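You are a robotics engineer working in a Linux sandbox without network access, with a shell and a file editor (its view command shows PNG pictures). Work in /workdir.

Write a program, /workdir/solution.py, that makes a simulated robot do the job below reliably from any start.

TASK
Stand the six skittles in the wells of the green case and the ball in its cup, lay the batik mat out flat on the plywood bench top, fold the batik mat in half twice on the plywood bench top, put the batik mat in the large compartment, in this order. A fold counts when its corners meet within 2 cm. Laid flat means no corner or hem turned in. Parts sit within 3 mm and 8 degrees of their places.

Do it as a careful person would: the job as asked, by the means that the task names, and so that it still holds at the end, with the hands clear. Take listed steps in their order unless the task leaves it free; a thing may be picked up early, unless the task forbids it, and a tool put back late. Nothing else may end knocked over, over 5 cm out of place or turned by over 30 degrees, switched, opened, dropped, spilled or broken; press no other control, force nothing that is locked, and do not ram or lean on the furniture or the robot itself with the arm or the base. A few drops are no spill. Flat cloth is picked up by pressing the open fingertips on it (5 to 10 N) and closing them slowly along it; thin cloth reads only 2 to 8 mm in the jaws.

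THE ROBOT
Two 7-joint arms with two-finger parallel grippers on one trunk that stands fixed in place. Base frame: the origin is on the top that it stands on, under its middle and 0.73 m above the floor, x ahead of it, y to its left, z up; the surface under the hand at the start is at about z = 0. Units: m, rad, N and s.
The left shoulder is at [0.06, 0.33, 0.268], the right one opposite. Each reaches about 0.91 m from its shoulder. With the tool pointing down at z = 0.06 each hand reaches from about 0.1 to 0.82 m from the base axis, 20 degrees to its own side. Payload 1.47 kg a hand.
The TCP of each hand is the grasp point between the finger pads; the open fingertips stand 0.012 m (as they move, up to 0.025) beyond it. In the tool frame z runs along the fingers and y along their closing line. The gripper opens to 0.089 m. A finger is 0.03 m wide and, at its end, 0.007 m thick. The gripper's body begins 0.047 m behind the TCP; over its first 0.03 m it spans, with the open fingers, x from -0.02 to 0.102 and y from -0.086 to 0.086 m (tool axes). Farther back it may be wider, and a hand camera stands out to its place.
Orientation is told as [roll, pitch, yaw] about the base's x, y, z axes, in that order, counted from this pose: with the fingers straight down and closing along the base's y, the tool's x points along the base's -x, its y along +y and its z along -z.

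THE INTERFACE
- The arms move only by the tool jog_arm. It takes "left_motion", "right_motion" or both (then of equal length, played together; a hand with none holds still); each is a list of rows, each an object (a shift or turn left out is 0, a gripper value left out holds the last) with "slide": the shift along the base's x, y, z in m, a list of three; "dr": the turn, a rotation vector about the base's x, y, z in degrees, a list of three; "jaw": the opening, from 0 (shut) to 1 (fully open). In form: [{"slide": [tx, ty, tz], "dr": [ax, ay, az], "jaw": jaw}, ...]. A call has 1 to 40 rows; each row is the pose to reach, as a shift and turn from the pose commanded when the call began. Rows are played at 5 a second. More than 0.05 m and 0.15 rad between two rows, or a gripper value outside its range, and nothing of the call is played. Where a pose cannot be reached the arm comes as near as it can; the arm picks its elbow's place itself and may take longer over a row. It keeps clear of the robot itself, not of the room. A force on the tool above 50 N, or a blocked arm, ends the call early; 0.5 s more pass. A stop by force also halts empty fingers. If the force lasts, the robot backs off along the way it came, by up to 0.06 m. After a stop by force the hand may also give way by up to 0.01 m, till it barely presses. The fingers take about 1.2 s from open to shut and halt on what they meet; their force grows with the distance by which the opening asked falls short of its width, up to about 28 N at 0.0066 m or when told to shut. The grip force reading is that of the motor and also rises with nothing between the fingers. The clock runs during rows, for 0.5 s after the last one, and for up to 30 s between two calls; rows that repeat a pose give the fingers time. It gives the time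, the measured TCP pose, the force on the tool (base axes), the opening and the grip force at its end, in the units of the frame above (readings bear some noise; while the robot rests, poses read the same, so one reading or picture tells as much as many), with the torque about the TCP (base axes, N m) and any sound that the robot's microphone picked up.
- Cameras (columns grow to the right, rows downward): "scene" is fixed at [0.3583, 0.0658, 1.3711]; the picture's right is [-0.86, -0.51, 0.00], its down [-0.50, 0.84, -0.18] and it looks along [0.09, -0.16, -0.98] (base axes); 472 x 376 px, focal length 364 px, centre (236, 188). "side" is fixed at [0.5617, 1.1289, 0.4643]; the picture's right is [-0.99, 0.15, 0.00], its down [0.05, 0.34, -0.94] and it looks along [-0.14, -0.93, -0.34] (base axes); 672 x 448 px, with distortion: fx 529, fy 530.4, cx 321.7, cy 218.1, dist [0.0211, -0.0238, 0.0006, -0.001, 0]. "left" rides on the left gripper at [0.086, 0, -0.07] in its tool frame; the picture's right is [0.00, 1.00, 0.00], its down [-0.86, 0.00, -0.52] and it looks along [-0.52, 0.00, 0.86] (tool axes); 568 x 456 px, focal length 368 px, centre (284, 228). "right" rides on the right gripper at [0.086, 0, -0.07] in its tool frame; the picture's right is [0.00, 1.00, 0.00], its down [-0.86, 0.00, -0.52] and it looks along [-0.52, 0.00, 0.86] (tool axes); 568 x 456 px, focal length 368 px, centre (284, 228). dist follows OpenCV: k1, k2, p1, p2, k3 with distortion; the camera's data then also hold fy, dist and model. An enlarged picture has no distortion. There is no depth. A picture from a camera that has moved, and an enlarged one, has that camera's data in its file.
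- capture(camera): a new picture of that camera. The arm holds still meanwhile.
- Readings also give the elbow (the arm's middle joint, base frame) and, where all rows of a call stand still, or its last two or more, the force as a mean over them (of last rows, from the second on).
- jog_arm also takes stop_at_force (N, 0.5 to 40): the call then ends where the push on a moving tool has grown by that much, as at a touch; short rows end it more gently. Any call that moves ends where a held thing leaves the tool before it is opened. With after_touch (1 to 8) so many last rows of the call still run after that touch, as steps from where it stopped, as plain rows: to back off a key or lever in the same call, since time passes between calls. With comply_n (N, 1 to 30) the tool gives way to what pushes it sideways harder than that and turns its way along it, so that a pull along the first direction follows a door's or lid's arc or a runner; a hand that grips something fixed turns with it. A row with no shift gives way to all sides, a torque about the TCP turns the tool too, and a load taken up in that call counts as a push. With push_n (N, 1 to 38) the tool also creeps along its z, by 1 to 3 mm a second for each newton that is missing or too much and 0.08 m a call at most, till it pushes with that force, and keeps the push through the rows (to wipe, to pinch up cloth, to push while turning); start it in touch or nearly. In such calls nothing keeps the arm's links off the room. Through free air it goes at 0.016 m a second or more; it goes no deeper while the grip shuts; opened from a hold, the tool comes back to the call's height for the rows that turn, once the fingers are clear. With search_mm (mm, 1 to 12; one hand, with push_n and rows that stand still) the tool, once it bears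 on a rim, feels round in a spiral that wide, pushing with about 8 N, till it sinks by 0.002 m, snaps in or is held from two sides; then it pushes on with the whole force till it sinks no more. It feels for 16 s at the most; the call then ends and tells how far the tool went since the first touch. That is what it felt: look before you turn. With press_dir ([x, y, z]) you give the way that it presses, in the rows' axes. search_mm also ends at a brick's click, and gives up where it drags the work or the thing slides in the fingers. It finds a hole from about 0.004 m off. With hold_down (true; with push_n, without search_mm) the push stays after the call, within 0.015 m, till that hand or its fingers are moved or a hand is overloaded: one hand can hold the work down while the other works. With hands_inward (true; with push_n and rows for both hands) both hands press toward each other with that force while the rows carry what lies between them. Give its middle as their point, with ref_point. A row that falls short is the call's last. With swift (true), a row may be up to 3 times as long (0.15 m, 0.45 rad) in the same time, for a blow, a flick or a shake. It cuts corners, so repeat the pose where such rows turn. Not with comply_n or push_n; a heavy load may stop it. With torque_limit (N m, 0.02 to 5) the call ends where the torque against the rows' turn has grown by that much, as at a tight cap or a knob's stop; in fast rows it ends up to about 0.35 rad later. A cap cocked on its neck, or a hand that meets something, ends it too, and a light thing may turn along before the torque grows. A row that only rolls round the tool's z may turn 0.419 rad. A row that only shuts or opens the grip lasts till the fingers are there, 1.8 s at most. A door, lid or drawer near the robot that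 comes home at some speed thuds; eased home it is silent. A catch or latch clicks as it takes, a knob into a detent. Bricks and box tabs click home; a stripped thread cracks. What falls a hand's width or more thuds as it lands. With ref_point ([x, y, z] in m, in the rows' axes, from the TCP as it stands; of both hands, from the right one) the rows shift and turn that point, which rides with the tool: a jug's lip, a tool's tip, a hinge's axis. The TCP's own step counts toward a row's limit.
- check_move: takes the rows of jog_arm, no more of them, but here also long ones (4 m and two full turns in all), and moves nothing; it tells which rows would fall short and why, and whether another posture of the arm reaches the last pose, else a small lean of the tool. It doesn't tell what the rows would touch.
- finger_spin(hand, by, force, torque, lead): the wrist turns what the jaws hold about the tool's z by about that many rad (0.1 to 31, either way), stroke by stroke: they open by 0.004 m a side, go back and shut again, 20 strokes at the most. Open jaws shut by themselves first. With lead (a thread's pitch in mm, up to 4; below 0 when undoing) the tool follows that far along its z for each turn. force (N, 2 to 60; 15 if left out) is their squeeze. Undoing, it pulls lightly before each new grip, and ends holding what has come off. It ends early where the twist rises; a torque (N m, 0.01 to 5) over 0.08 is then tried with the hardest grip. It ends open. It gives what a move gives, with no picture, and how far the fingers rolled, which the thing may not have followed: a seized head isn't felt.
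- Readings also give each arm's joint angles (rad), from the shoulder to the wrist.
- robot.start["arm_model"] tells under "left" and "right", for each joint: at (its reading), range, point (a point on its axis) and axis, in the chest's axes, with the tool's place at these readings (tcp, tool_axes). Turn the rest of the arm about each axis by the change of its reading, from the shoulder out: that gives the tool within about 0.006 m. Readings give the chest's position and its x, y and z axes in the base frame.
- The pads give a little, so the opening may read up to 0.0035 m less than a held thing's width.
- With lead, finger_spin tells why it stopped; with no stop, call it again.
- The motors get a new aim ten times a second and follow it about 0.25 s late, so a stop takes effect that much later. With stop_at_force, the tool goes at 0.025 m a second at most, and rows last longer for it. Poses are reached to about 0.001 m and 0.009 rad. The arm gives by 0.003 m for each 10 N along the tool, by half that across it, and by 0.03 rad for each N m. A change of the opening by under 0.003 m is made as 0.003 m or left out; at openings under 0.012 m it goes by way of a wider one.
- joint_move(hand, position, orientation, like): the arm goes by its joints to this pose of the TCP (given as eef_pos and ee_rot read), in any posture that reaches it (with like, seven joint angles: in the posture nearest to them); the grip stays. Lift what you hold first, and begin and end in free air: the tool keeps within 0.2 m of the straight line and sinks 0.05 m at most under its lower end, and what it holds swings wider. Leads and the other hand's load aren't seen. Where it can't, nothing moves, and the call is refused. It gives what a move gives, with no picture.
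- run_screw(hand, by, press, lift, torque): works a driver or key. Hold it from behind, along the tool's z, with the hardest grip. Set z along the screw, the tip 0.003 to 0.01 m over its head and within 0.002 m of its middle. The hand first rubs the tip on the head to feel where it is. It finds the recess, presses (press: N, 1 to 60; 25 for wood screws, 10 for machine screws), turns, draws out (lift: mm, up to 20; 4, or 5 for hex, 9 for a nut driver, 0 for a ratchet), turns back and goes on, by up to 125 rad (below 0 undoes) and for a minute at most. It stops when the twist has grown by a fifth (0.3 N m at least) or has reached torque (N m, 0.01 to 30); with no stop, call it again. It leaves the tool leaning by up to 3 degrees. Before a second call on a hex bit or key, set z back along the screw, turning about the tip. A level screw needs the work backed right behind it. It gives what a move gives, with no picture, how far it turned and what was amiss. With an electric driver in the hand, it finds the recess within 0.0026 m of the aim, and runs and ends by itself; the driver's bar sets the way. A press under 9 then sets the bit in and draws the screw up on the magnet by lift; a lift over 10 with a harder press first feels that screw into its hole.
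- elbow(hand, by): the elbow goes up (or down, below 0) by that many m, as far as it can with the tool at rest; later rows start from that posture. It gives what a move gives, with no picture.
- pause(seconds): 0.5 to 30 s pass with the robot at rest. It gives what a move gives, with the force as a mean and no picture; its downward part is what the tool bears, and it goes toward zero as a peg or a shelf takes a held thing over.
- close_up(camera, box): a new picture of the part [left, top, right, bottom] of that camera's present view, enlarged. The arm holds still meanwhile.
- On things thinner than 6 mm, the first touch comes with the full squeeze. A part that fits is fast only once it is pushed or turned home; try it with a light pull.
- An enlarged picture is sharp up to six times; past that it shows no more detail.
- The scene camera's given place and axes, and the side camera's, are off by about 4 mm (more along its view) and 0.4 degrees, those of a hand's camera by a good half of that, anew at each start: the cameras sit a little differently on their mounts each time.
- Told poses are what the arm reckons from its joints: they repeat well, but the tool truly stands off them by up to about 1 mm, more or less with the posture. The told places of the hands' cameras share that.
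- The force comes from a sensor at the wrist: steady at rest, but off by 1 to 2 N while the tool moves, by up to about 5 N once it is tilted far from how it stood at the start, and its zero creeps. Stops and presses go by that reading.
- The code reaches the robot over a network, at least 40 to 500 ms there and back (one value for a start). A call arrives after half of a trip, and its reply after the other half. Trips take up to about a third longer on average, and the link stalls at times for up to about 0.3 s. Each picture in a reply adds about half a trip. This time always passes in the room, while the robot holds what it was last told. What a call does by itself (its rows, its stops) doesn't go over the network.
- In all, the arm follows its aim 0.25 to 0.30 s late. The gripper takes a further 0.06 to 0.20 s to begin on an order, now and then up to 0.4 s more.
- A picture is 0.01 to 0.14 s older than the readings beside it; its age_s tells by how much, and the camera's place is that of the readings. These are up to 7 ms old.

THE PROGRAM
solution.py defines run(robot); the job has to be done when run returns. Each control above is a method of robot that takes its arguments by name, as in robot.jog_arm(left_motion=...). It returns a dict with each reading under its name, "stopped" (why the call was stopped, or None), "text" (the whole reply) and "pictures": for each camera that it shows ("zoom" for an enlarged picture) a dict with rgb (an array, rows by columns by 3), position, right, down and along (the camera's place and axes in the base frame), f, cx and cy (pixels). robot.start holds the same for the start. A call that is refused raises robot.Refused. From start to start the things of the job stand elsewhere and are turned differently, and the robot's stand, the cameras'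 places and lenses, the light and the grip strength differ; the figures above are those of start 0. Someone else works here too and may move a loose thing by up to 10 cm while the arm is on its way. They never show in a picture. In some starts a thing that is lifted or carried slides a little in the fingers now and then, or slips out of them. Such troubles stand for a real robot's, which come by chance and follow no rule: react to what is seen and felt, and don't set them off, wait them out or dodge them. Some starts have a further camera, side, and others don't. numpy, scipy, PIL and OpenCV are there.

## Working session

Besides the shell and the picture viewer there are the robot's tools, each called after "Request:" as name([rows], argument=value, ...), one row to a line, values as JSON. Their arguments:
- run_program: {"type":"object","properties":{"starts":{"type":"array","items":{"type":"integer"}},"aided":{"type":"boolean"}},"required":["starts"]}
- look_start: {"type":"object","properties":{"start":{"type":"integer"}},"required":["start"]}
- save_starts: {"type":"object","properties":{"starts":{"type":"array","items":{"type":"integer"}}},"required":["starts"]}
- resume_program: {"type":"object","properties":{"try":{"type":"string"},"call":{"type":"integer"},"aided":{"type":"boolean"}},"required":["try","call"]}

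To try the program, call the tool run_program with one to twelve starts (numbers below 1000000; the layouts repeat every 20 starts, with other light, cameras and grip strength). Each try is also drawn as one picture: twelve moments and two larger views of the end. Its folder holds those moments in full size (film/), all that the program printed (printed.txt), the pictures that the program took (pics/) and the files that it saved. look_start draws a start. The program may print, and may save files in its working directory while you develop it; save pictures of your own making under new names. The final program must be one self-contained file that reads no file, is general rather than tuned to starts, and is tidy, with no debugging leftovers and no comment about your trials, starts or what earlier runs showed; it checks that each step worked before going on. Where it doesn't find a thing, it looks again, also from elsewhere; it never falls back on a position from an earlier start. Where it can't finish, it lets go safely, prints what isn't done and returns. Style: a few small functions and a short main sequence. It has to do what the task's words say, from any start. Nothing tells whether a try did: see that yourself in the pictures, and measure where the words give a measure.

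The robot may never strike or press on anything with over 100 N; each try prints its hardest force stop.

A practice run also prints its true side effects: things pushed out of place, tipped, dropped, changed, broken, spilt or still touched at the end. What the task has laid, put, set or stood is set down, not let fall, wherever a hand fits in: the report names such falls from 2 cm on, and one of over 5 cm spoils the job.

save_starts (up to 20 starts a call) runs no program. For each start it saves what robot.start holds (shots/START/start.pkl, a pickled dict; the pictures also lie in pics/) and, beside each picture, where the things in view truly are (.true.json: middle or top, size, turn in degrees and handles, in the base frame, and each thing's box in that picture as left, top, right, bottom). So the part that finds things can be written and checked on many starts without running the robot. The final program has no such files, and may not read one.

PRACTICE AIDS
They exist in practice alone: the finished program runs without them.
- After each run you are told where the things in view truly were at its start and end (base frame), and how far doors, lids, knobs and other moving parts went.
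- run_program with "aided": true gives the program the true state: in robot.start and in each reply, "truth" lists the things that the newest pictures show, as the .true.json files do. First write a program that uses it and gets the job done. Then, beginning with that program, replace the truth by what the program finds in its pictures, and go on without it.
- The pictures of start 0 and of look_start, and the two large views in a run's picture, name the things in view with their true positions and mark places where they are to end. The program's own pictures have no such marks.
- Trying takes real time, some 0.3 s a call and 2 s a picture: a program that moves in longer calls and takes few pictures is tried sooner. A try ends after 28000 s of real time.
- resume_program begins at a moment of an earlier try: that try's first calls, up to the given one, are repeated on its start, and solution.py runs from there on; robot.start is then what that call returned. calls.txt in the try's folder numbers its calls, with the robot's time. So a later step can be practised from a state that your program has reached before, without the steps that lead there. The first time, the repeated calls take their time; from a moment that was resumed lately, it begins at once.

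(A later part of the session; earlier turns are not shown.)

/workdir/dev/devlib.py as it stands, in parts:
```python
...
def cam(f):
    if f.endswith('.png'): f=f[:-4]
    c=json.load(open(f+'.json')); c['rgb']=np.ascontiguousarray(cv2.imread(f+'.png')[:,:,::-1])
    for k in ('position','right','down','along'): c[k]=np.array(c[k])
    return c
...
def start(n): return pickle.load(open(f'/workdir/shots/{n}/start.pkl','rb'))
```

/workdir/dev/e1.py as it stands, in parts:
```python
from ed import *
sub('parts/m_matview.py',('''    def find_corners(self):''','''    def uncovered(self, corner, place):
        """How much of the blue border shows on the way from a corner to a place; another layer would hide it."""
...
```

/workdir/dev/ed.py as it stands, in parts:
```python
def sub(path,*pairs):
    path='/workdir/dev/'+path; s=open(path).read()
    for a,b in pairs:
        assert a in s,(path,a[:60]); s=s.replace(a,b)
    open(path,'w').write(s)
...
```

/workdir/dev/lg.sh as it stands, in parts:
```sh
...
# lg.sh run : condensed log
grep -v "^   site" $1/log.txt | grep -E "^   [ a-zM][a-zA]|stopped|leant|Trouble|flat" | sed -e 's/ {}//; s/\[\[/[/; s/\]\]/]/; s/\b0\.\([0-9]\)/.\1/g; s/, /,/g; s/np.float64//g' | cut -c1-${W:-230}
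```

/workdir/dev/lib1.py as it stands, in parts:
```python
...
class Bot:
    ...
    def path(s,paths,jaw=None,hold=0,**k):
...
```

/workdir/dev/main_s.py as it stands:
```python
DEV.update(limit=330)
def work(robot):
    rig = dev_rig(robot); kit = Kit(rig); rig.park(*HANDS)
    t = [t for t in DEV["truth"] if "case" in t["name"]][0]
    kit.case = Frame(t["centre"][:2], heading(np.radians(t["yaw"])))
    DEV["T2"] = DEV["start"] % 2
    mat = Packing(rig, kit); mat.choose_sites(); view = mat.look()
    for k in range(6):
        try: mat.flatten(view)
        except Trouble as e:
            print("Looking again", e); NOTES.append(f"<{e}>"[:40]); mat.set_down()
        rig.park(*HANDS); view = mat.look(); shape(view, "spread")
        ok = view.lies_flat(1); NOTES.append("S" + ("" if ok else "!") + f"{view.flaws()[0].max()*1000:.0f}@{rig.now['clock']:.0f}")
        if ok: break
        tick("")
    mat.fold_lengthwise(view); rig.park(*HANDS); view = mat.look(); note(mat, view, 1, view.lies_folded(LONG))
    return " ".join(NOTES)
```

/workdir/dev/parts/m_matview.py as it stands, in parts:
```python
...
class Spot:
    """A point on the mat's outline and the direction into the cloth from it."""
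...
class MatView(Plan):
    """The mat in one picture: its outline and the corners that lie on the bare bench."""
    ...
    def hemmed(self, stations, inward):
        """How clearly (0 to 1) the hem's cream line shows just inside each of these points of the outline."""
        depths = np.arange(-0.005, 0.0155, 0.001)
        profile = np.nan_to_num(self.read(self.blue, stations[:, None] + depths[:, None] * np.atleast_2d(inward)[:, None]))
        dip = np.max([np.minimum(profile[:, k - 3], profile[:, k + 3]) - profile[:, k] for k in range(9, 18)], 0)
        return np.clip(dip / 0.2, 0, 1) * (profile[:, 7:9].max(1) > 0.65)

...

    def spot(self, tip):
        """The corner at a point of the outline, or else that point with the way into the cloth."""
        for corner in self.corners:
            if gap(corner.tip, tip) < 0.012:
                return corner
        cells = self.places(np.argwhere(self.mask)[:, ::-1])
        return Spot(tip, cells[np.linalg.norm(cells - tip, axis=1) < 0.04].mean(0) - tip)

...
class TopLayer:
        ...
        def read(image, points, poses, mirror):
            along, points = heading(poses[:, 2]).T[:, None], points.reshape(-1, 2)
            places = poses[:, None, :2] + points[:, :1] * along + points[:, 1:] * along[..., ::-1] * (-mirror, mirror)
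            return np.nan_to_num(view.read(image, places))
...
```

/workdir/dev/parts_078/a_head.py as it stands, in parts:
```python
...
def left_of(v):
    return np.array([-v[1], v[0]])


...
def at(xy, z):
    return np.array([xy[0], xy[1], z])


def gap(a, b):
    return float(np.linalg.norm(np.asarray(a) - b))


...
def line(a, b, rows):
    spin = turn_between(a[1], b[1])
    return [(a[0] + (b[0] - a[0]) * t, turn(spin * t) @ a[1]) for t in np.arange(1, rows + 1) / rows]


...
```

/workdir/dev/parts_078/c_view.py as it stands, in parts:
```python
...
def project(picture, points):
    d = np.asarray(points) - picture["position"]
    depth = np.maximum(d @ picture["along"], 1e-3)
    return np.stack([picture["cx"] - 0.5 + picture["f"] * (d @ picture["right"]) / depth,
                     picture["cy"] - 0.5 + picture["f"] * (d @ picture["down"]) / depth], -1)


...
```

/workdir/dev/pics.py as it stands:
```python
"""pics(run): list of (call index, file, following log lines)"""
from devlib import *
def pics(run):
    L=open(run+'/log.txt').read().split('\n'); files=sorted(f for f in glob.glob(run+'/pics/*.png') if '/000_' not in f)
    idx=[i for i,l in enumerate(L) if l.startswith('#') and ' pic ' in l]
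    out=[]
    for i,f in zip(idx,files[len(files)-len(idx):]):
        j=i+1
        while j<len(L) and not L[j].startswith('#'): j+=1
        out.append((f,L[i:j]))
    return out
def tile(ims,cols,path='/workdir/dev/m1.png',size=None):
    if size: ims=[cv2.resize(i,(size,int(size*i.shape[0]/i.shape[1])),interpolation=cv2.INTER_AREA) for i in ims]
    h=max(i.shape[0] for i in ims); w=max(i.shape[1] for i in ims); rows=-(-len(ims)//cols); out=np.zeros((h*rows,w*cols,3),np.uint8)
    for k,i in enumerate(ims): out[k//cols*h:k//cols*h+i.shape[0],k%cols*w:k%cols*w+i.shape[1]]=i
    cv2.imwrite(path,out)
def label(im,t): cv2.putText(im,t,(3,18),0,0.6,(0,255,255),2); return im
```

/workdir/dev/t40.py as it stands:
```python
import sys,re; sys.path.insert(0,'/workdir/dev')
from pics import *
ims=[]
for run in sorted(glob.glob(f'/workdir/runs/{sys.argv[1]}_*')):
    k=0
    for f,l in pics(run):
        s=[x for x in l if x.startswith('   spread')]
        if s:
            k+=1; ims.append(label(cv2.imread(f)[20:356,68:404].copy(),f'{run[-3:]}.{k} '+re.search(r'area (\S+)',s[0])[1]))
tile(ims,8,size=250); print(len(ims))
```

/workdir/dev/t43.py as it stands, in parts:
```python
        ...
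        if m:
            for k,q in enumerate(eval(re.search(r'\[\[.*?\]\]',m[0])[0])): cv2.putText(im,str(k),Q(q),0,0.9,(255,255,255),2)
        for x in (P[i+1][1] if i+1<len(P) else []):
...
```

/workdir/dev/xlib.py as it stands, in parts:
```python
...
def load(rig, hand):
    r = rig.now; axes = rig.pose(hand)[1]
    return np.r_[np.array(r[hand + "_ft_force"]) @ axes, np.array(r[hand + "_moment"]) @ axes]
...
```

View /workdir/dev/m1.png

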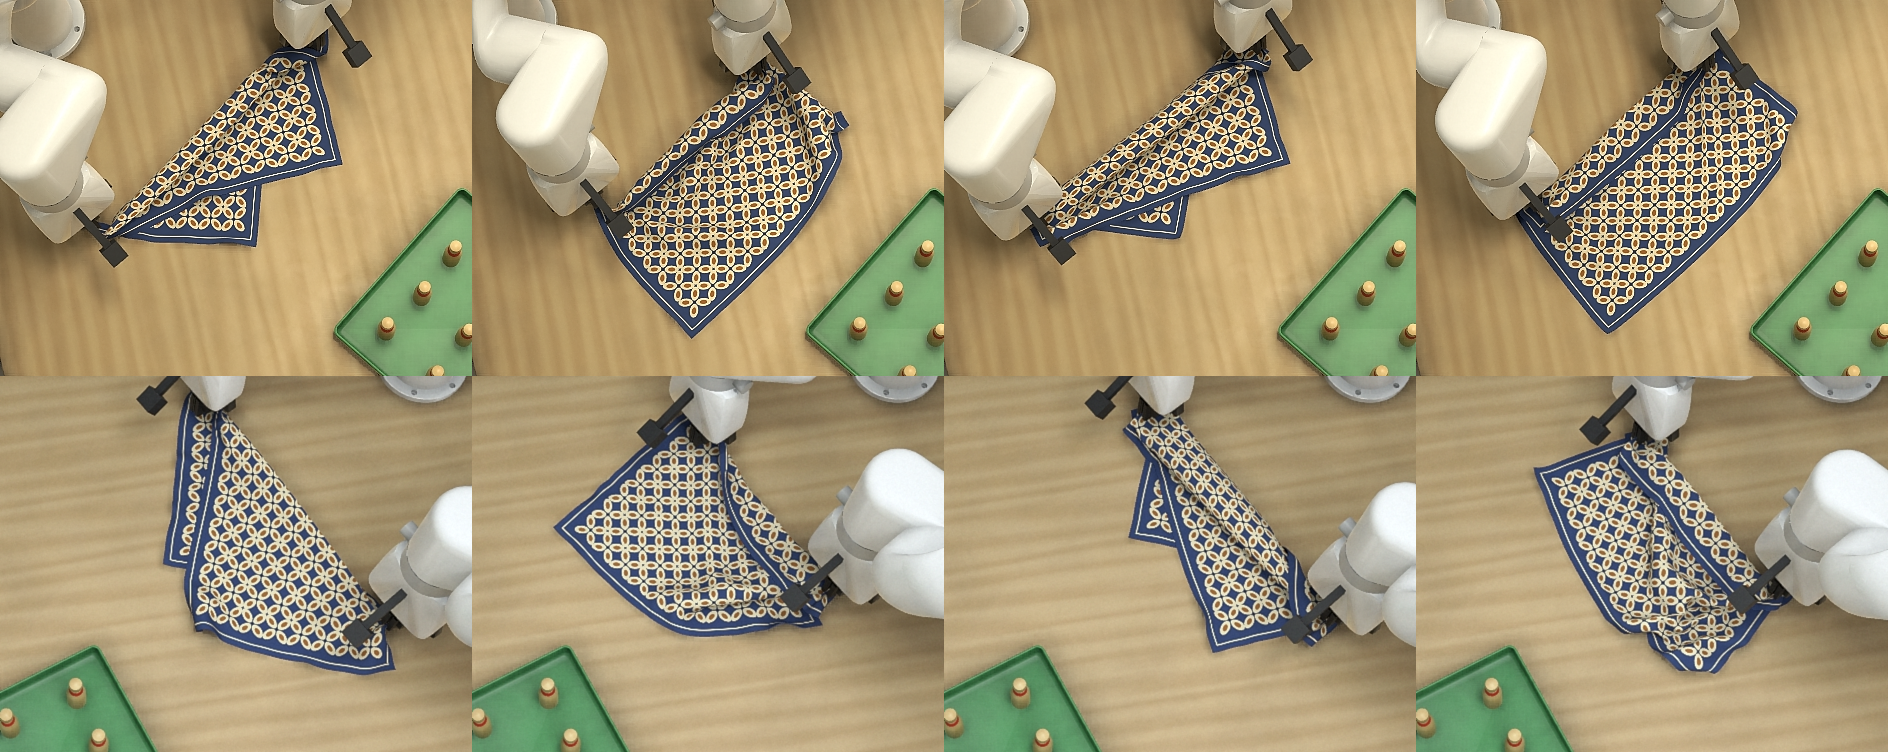

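```bash
cd /workdir; cat > /tmp/v.py <<'EOF'
import sys,re; sys.path.insert(0,'/workdir/dev')
from pics import *
ims=[]
for run in sorted(glob.glob('/workdir/runs/079_*'))+sorted(glob.glob('/workdir/runs/078_*'))[:8]:
    f,l=[(f,l) for f,l in pics(run) if any(x.startswith('    area') for x in l)][0]
    p=cam(f); im=p['rgb'][:,:,::-1].copy(); m=[x for x in l if 'MAT' in x]
    C=np.array(eval(re.search(r'\[\[.*?\]\]',m[0])[0])); Q=project(p,C); c=Q.mean(0).astype(int)
    im=cv2.resize(im,None,fx=2,fy=2,interpolation=cv2.INTER_CUBIC)
    for k,q in enumerate(Q): cv2.circle(im,tuple((2*q).astype(int).tolist()),4,(0,0,255),-1); cv2.putText(im,str(k),tuple((2*q+5).astype(int).tolist()),0,0.7,(255,255,255),2)
    a=[x for x in l if x.startswith('    area')][0]; cl=[c for c in eval(a[a.index('['):].replace('np.float64','')) if c[2]>0.8 and c[3]]
    tag=''.join(str(int(np.argmin(np.linalg.norm(C[:,:2]-c[0],axis=1)))) for c in cl)
    ims.append(label(im[376-190:376+190,472-190:472+190].copy(),run[-3:]+' clean '+tag))
tile(ims,5,size=380)
EOF
python3 /tmp/v.py; cp dev/m1.png dev/m2.png; python3 dev/t40.py 078
```

```text
47
```

View /workdir/dev/m2.png

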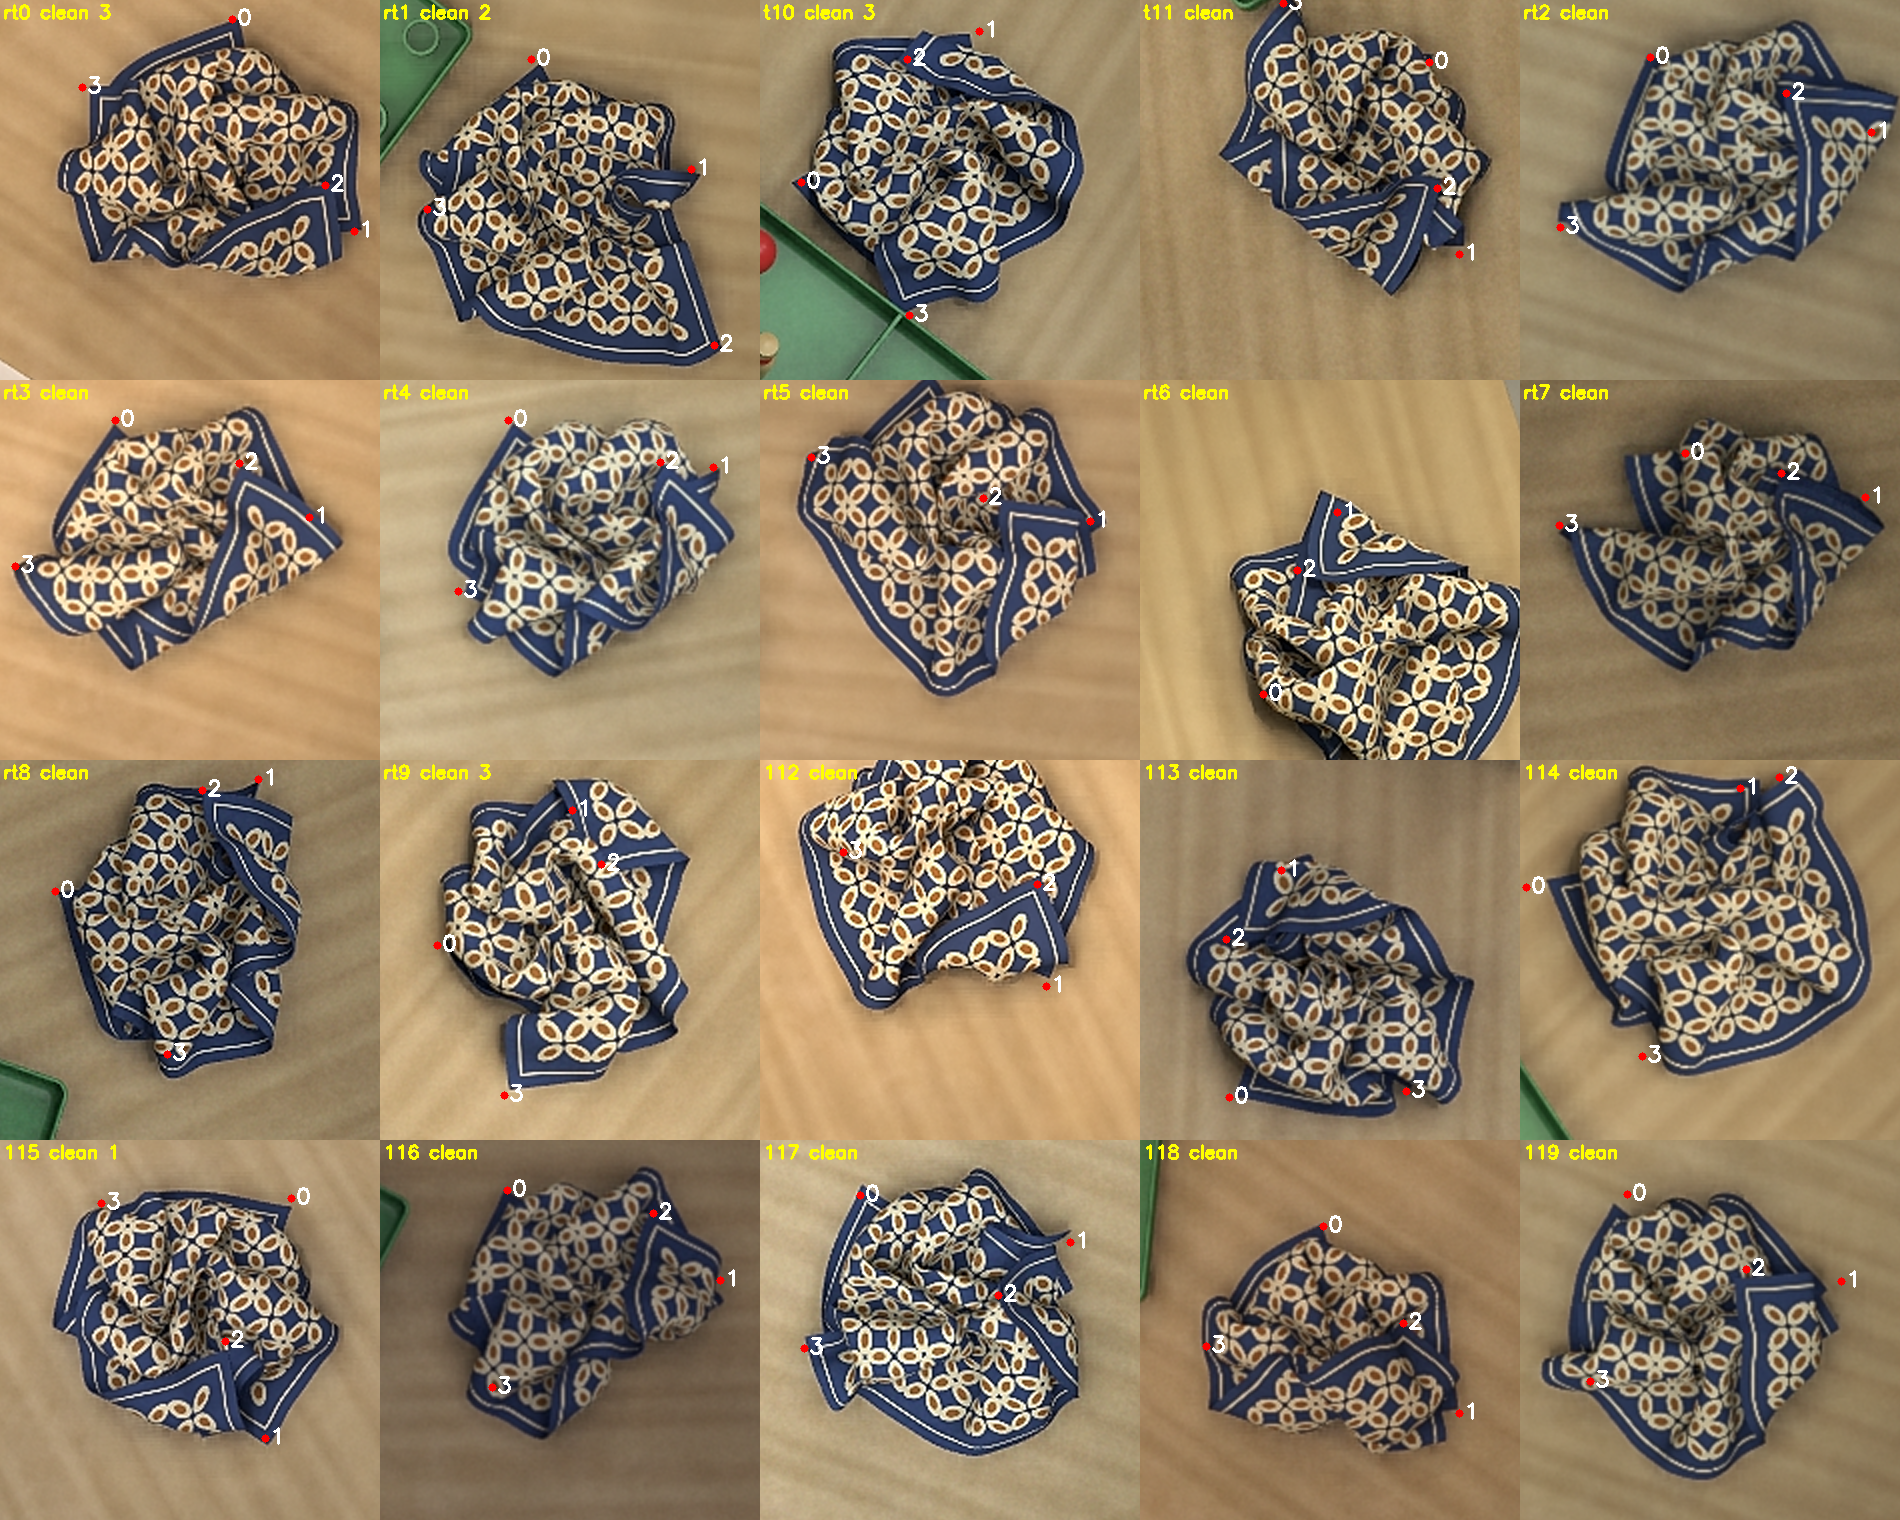

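View /workdir/dev/m1.png

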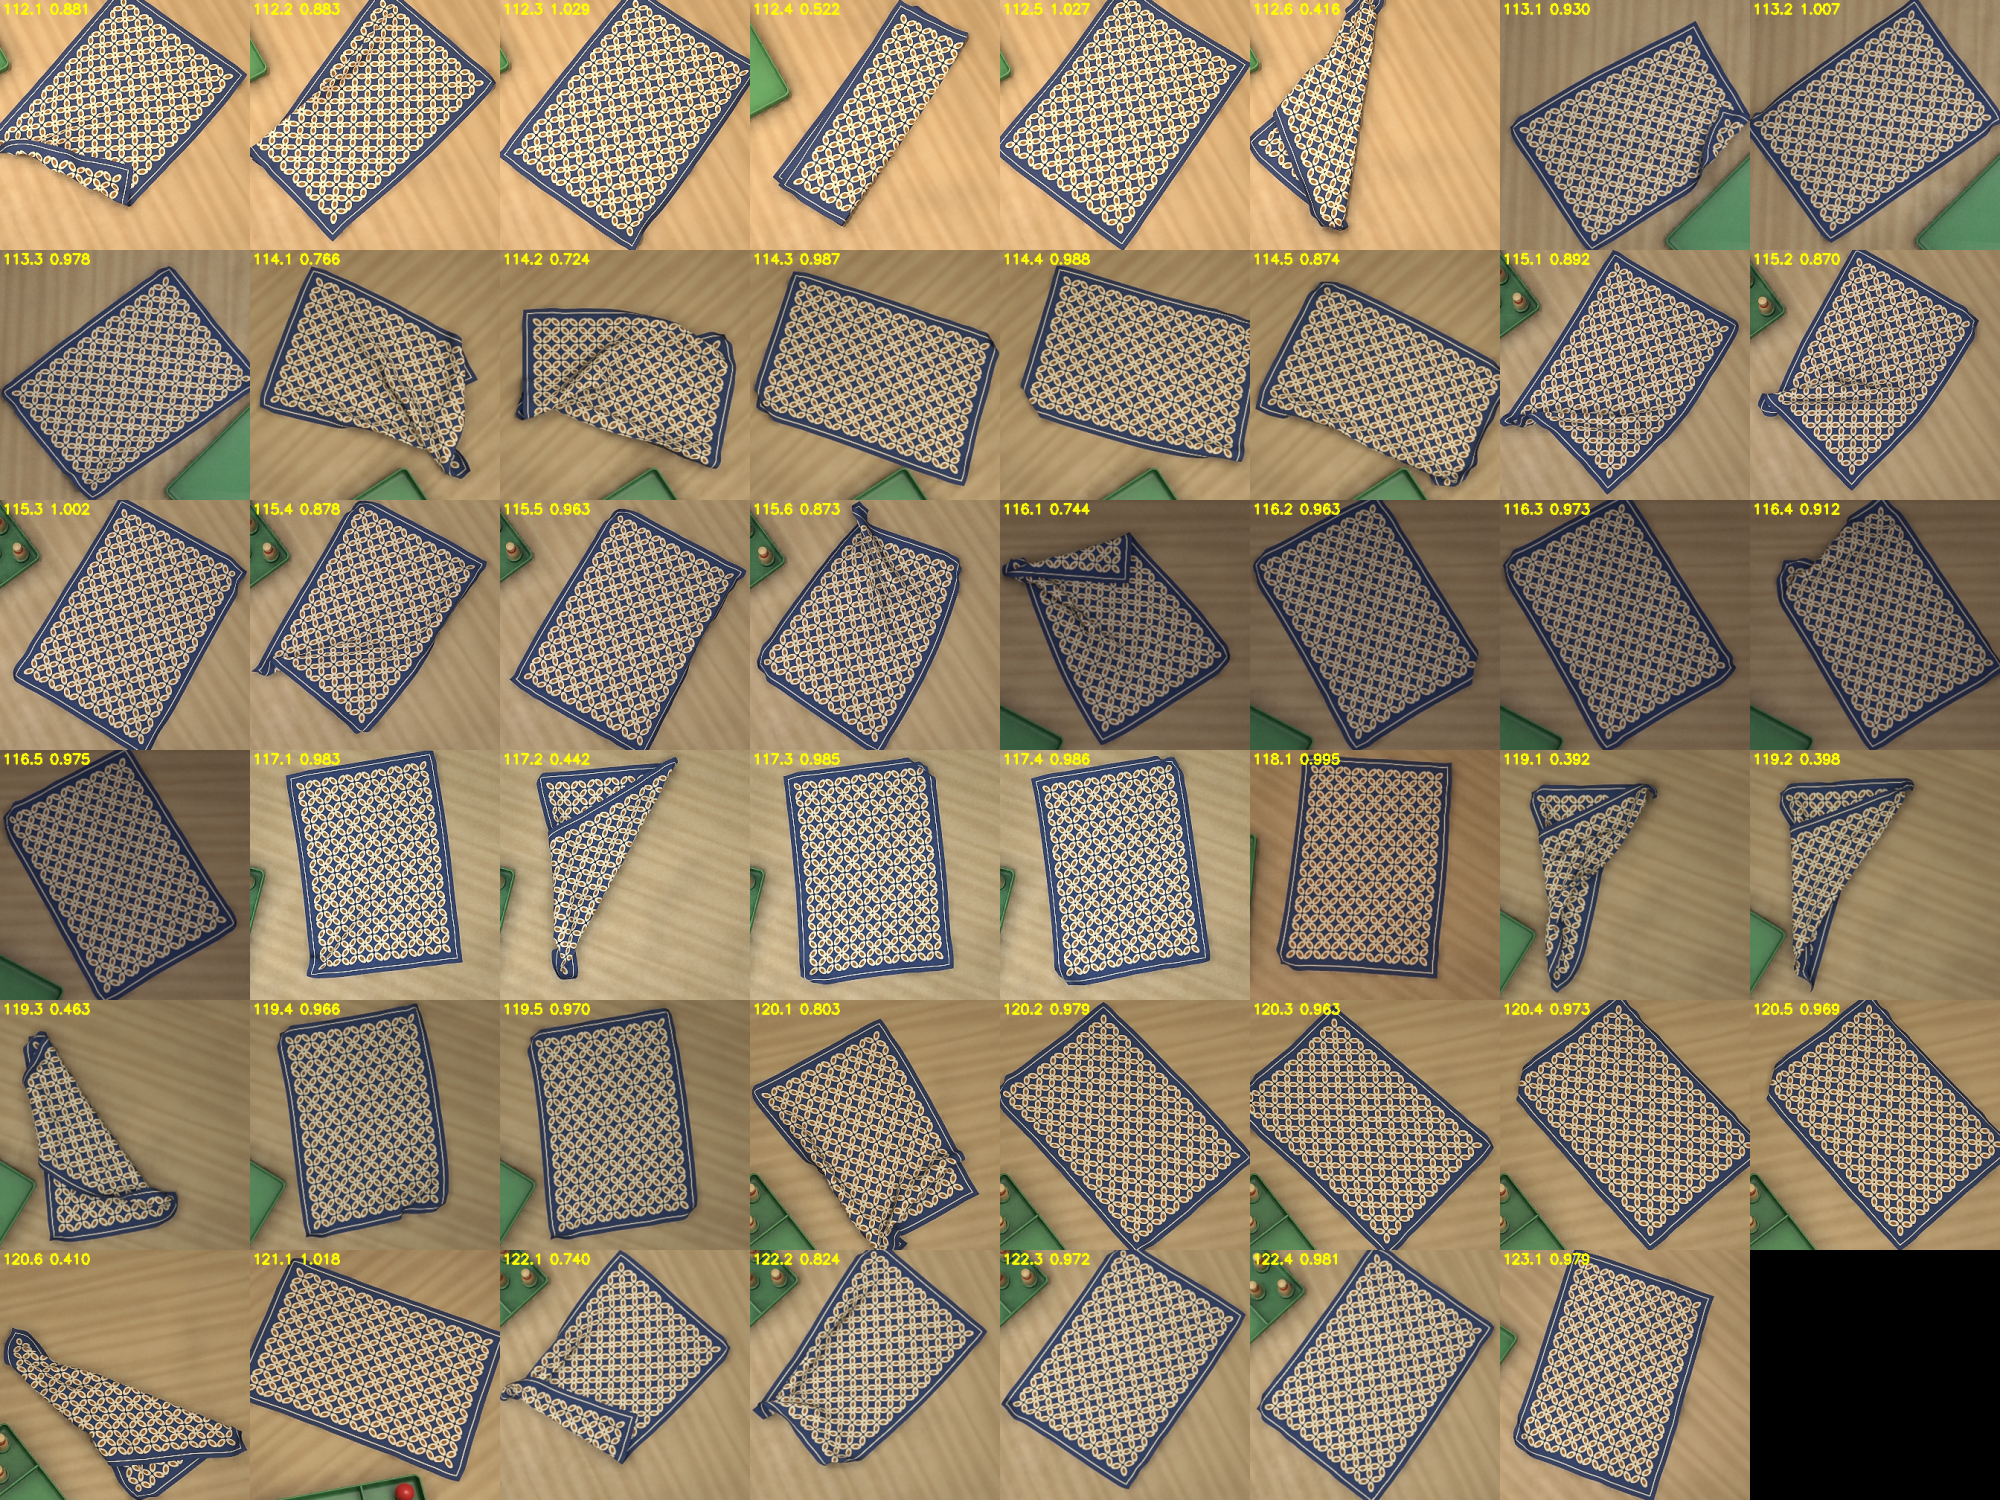

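```bash
cd /workdir; cat dev/devlib.py | head -30; cat > /tmp/e2.py <<'EOF'
import sys; sys.path.insert(0,'/workdir/dev')
from ed import *
sub('parts/m_matview.py',('''    def spot(self, tip):''','''    def hems(self):
        """Spots all round the outline, every 5 mm, scored by how well a single hem can be pinched there."""
        ring = ndimage.gaussian_filter1d(self.outline, 2, axis=0, mode="wrap")
        def normals(reach):
            along = np.roll(ring, -reach, 0) - np.roll(ring, reach, 0)
            return left_of(along.T).T / np.maximum(np.linalg.norm(along, axis=1, keepdims=True), 1e-6)
        shown = ndimage.uniform_filter1d(self.hemmed(ring, normals(5)), 25, mode="wrap")
        spots = []
        for tip, inward, score in zip(ring[::5], normals(14)[::5], shown[::5]):
            beside = tip + np.linspace(-0.015, 0.015, 7)[:, None] * left_of(inward)
            fingers = np.nan_to_num(self.read(self.mask, [beside - 0.007 * inward, beside - 0.016 * inward, beside + 0.01 * inward]))
            near_corner = any(gap(tip, c.tip) < (0.04 if c.score > 0.5 else 0.02) for c in self.corners)
            spots.append(Spot(tip, inward, score, fingers[:2].mean() < 0.1 and fingers[2].min() > 0.5 and not near_corner))
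        return spots

    def spot(self, tip):'''))
EOF
python3 /tmp/e2.py; dev/mk.sh dev/main_s.py; cat > /tmp/v.py <<'EOF'
import sys,re; sys.path.insert(0,'/workdir/dev')
from pics import *
ims=[]
for run in sorted(glob.glob('/workdir/runs/079_*'))+sorted(glob.glob('/workdir/runs/078_*'))[:8]:
    f,l=[(f,l) for f,l in pics(run) if any(x.startswith('    area') for x in l)][0]
    p=cam(f); im=p['rgb'][:,:,::-1].copy(); m=[x for x in l if 'MAT' in x]
    C=np.array(eval(re.search(r'\[\[.*?\]\]',m[0])[0])); v=MatView(p,C[:,:2].mean(0))
    c=(2*project(p,at(v.middle,0))).astype(int)
    im=cv2.resize(im,None,fx=2,fy=2,interpolation=cv2.INTER_CUBIC)
    Q=lambda q:tuple((2*project(p,at(q,0))).astype(int).tolist())
    for s in v.hems():
        if s.score>0.45: cv2.line(im,Q(s.tip),Q(s.tip-0.012*s.inward),(0,255,0) if s.alone and s.score>0.7 else (0,255,255) if s.alone else (0,0,255),2)
    cv2.arrowedLine(im,Q(v.middle),Q(v.middle+(0,0.04)),(255,0,255),2)
    im=cv2.copyMakeBorder(im,200,200,200,200,0)
    ims.append(label(im[c[1]+10:c[1]+390,c[0]+10:c[0]+390].copy(),run[-3:]))
tile(ims,5,size=380)
import pickle; print(pickle.load(open('/workdir/shots/0/start.pkl','rb'))['arm_model']['left']['range'])
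EOF
python3 /tmp/v.py
```

```text
import json, glob, os, pickle, sys
for _f in sorted(glob.glob('/workdir/dev/parts/[a-y]_*.py')): exec(compile(open(_f).read(),_f,'exec'))
np.set_printoptions(precision=4,suppress=True,linewidth=170)
from mont import mont
def cam(f):
    if f.endswith('.png'): f=f[:-4]
    c=json.load(open(f+'.json')); c['rgb']=np.ascontiguousarray(cv2.imread(f+'.png')[:,:,::-1])
    for k in ('position','right','down','along'): c[k]=np.array(c[k])
    return c
def drawmat(pic,v,corners=None):
    im=cv2.remap(pic['rgb'],v.pixels,None,cv2.INTER_LINEAR)[:,:,::-1].copy()
    px=lambda p:tuple(int(round(t)) for t in (p-v.origin)/v.cell)
    if v.outline is not None:
        cv2.polylines(im,[np.array([px(p) for p in v.outline])],True,(0,255,0),1)
    im=im[::-1].copy(); H=im.shape[0]; fl=lambda p:(px(p)[0],H-1-px(p)[1])
    for c in (v.corners if corners is None else corners):
        cv2.circle(im,fl(c.tip),4,(0,0,255),1); cv2.line(im,fl(c.tip),fl(c.tip-0.02*c.inward),(0,0,255),1)
        cv2.putText(im,'%.2f %d'%(c.score,c.alone),fl(c.tip-0.03*c.inward),0,0.45,(0,0,255),1)
    return im
def log(*a): print("  ",*a)
class FakeRig:
    def __init__(s,start): s.arms={h:Arm(start,h) for h in HANDS}; s.scene=start['pictures']['scene']
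def start(n): return pickle.load(open(f'/workdir/shots/{n}/start.pkl','rb'))
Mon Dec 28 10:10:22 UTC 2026
[[-3.05433, 3.05433], [-2.02458, 2.05949], [-3.05433, 3.05433], [-0.05236, 3.15905], [-3.05433, 3.05433], [-1.65806, 3.10669], [-3.05433, 3.05433]]
```

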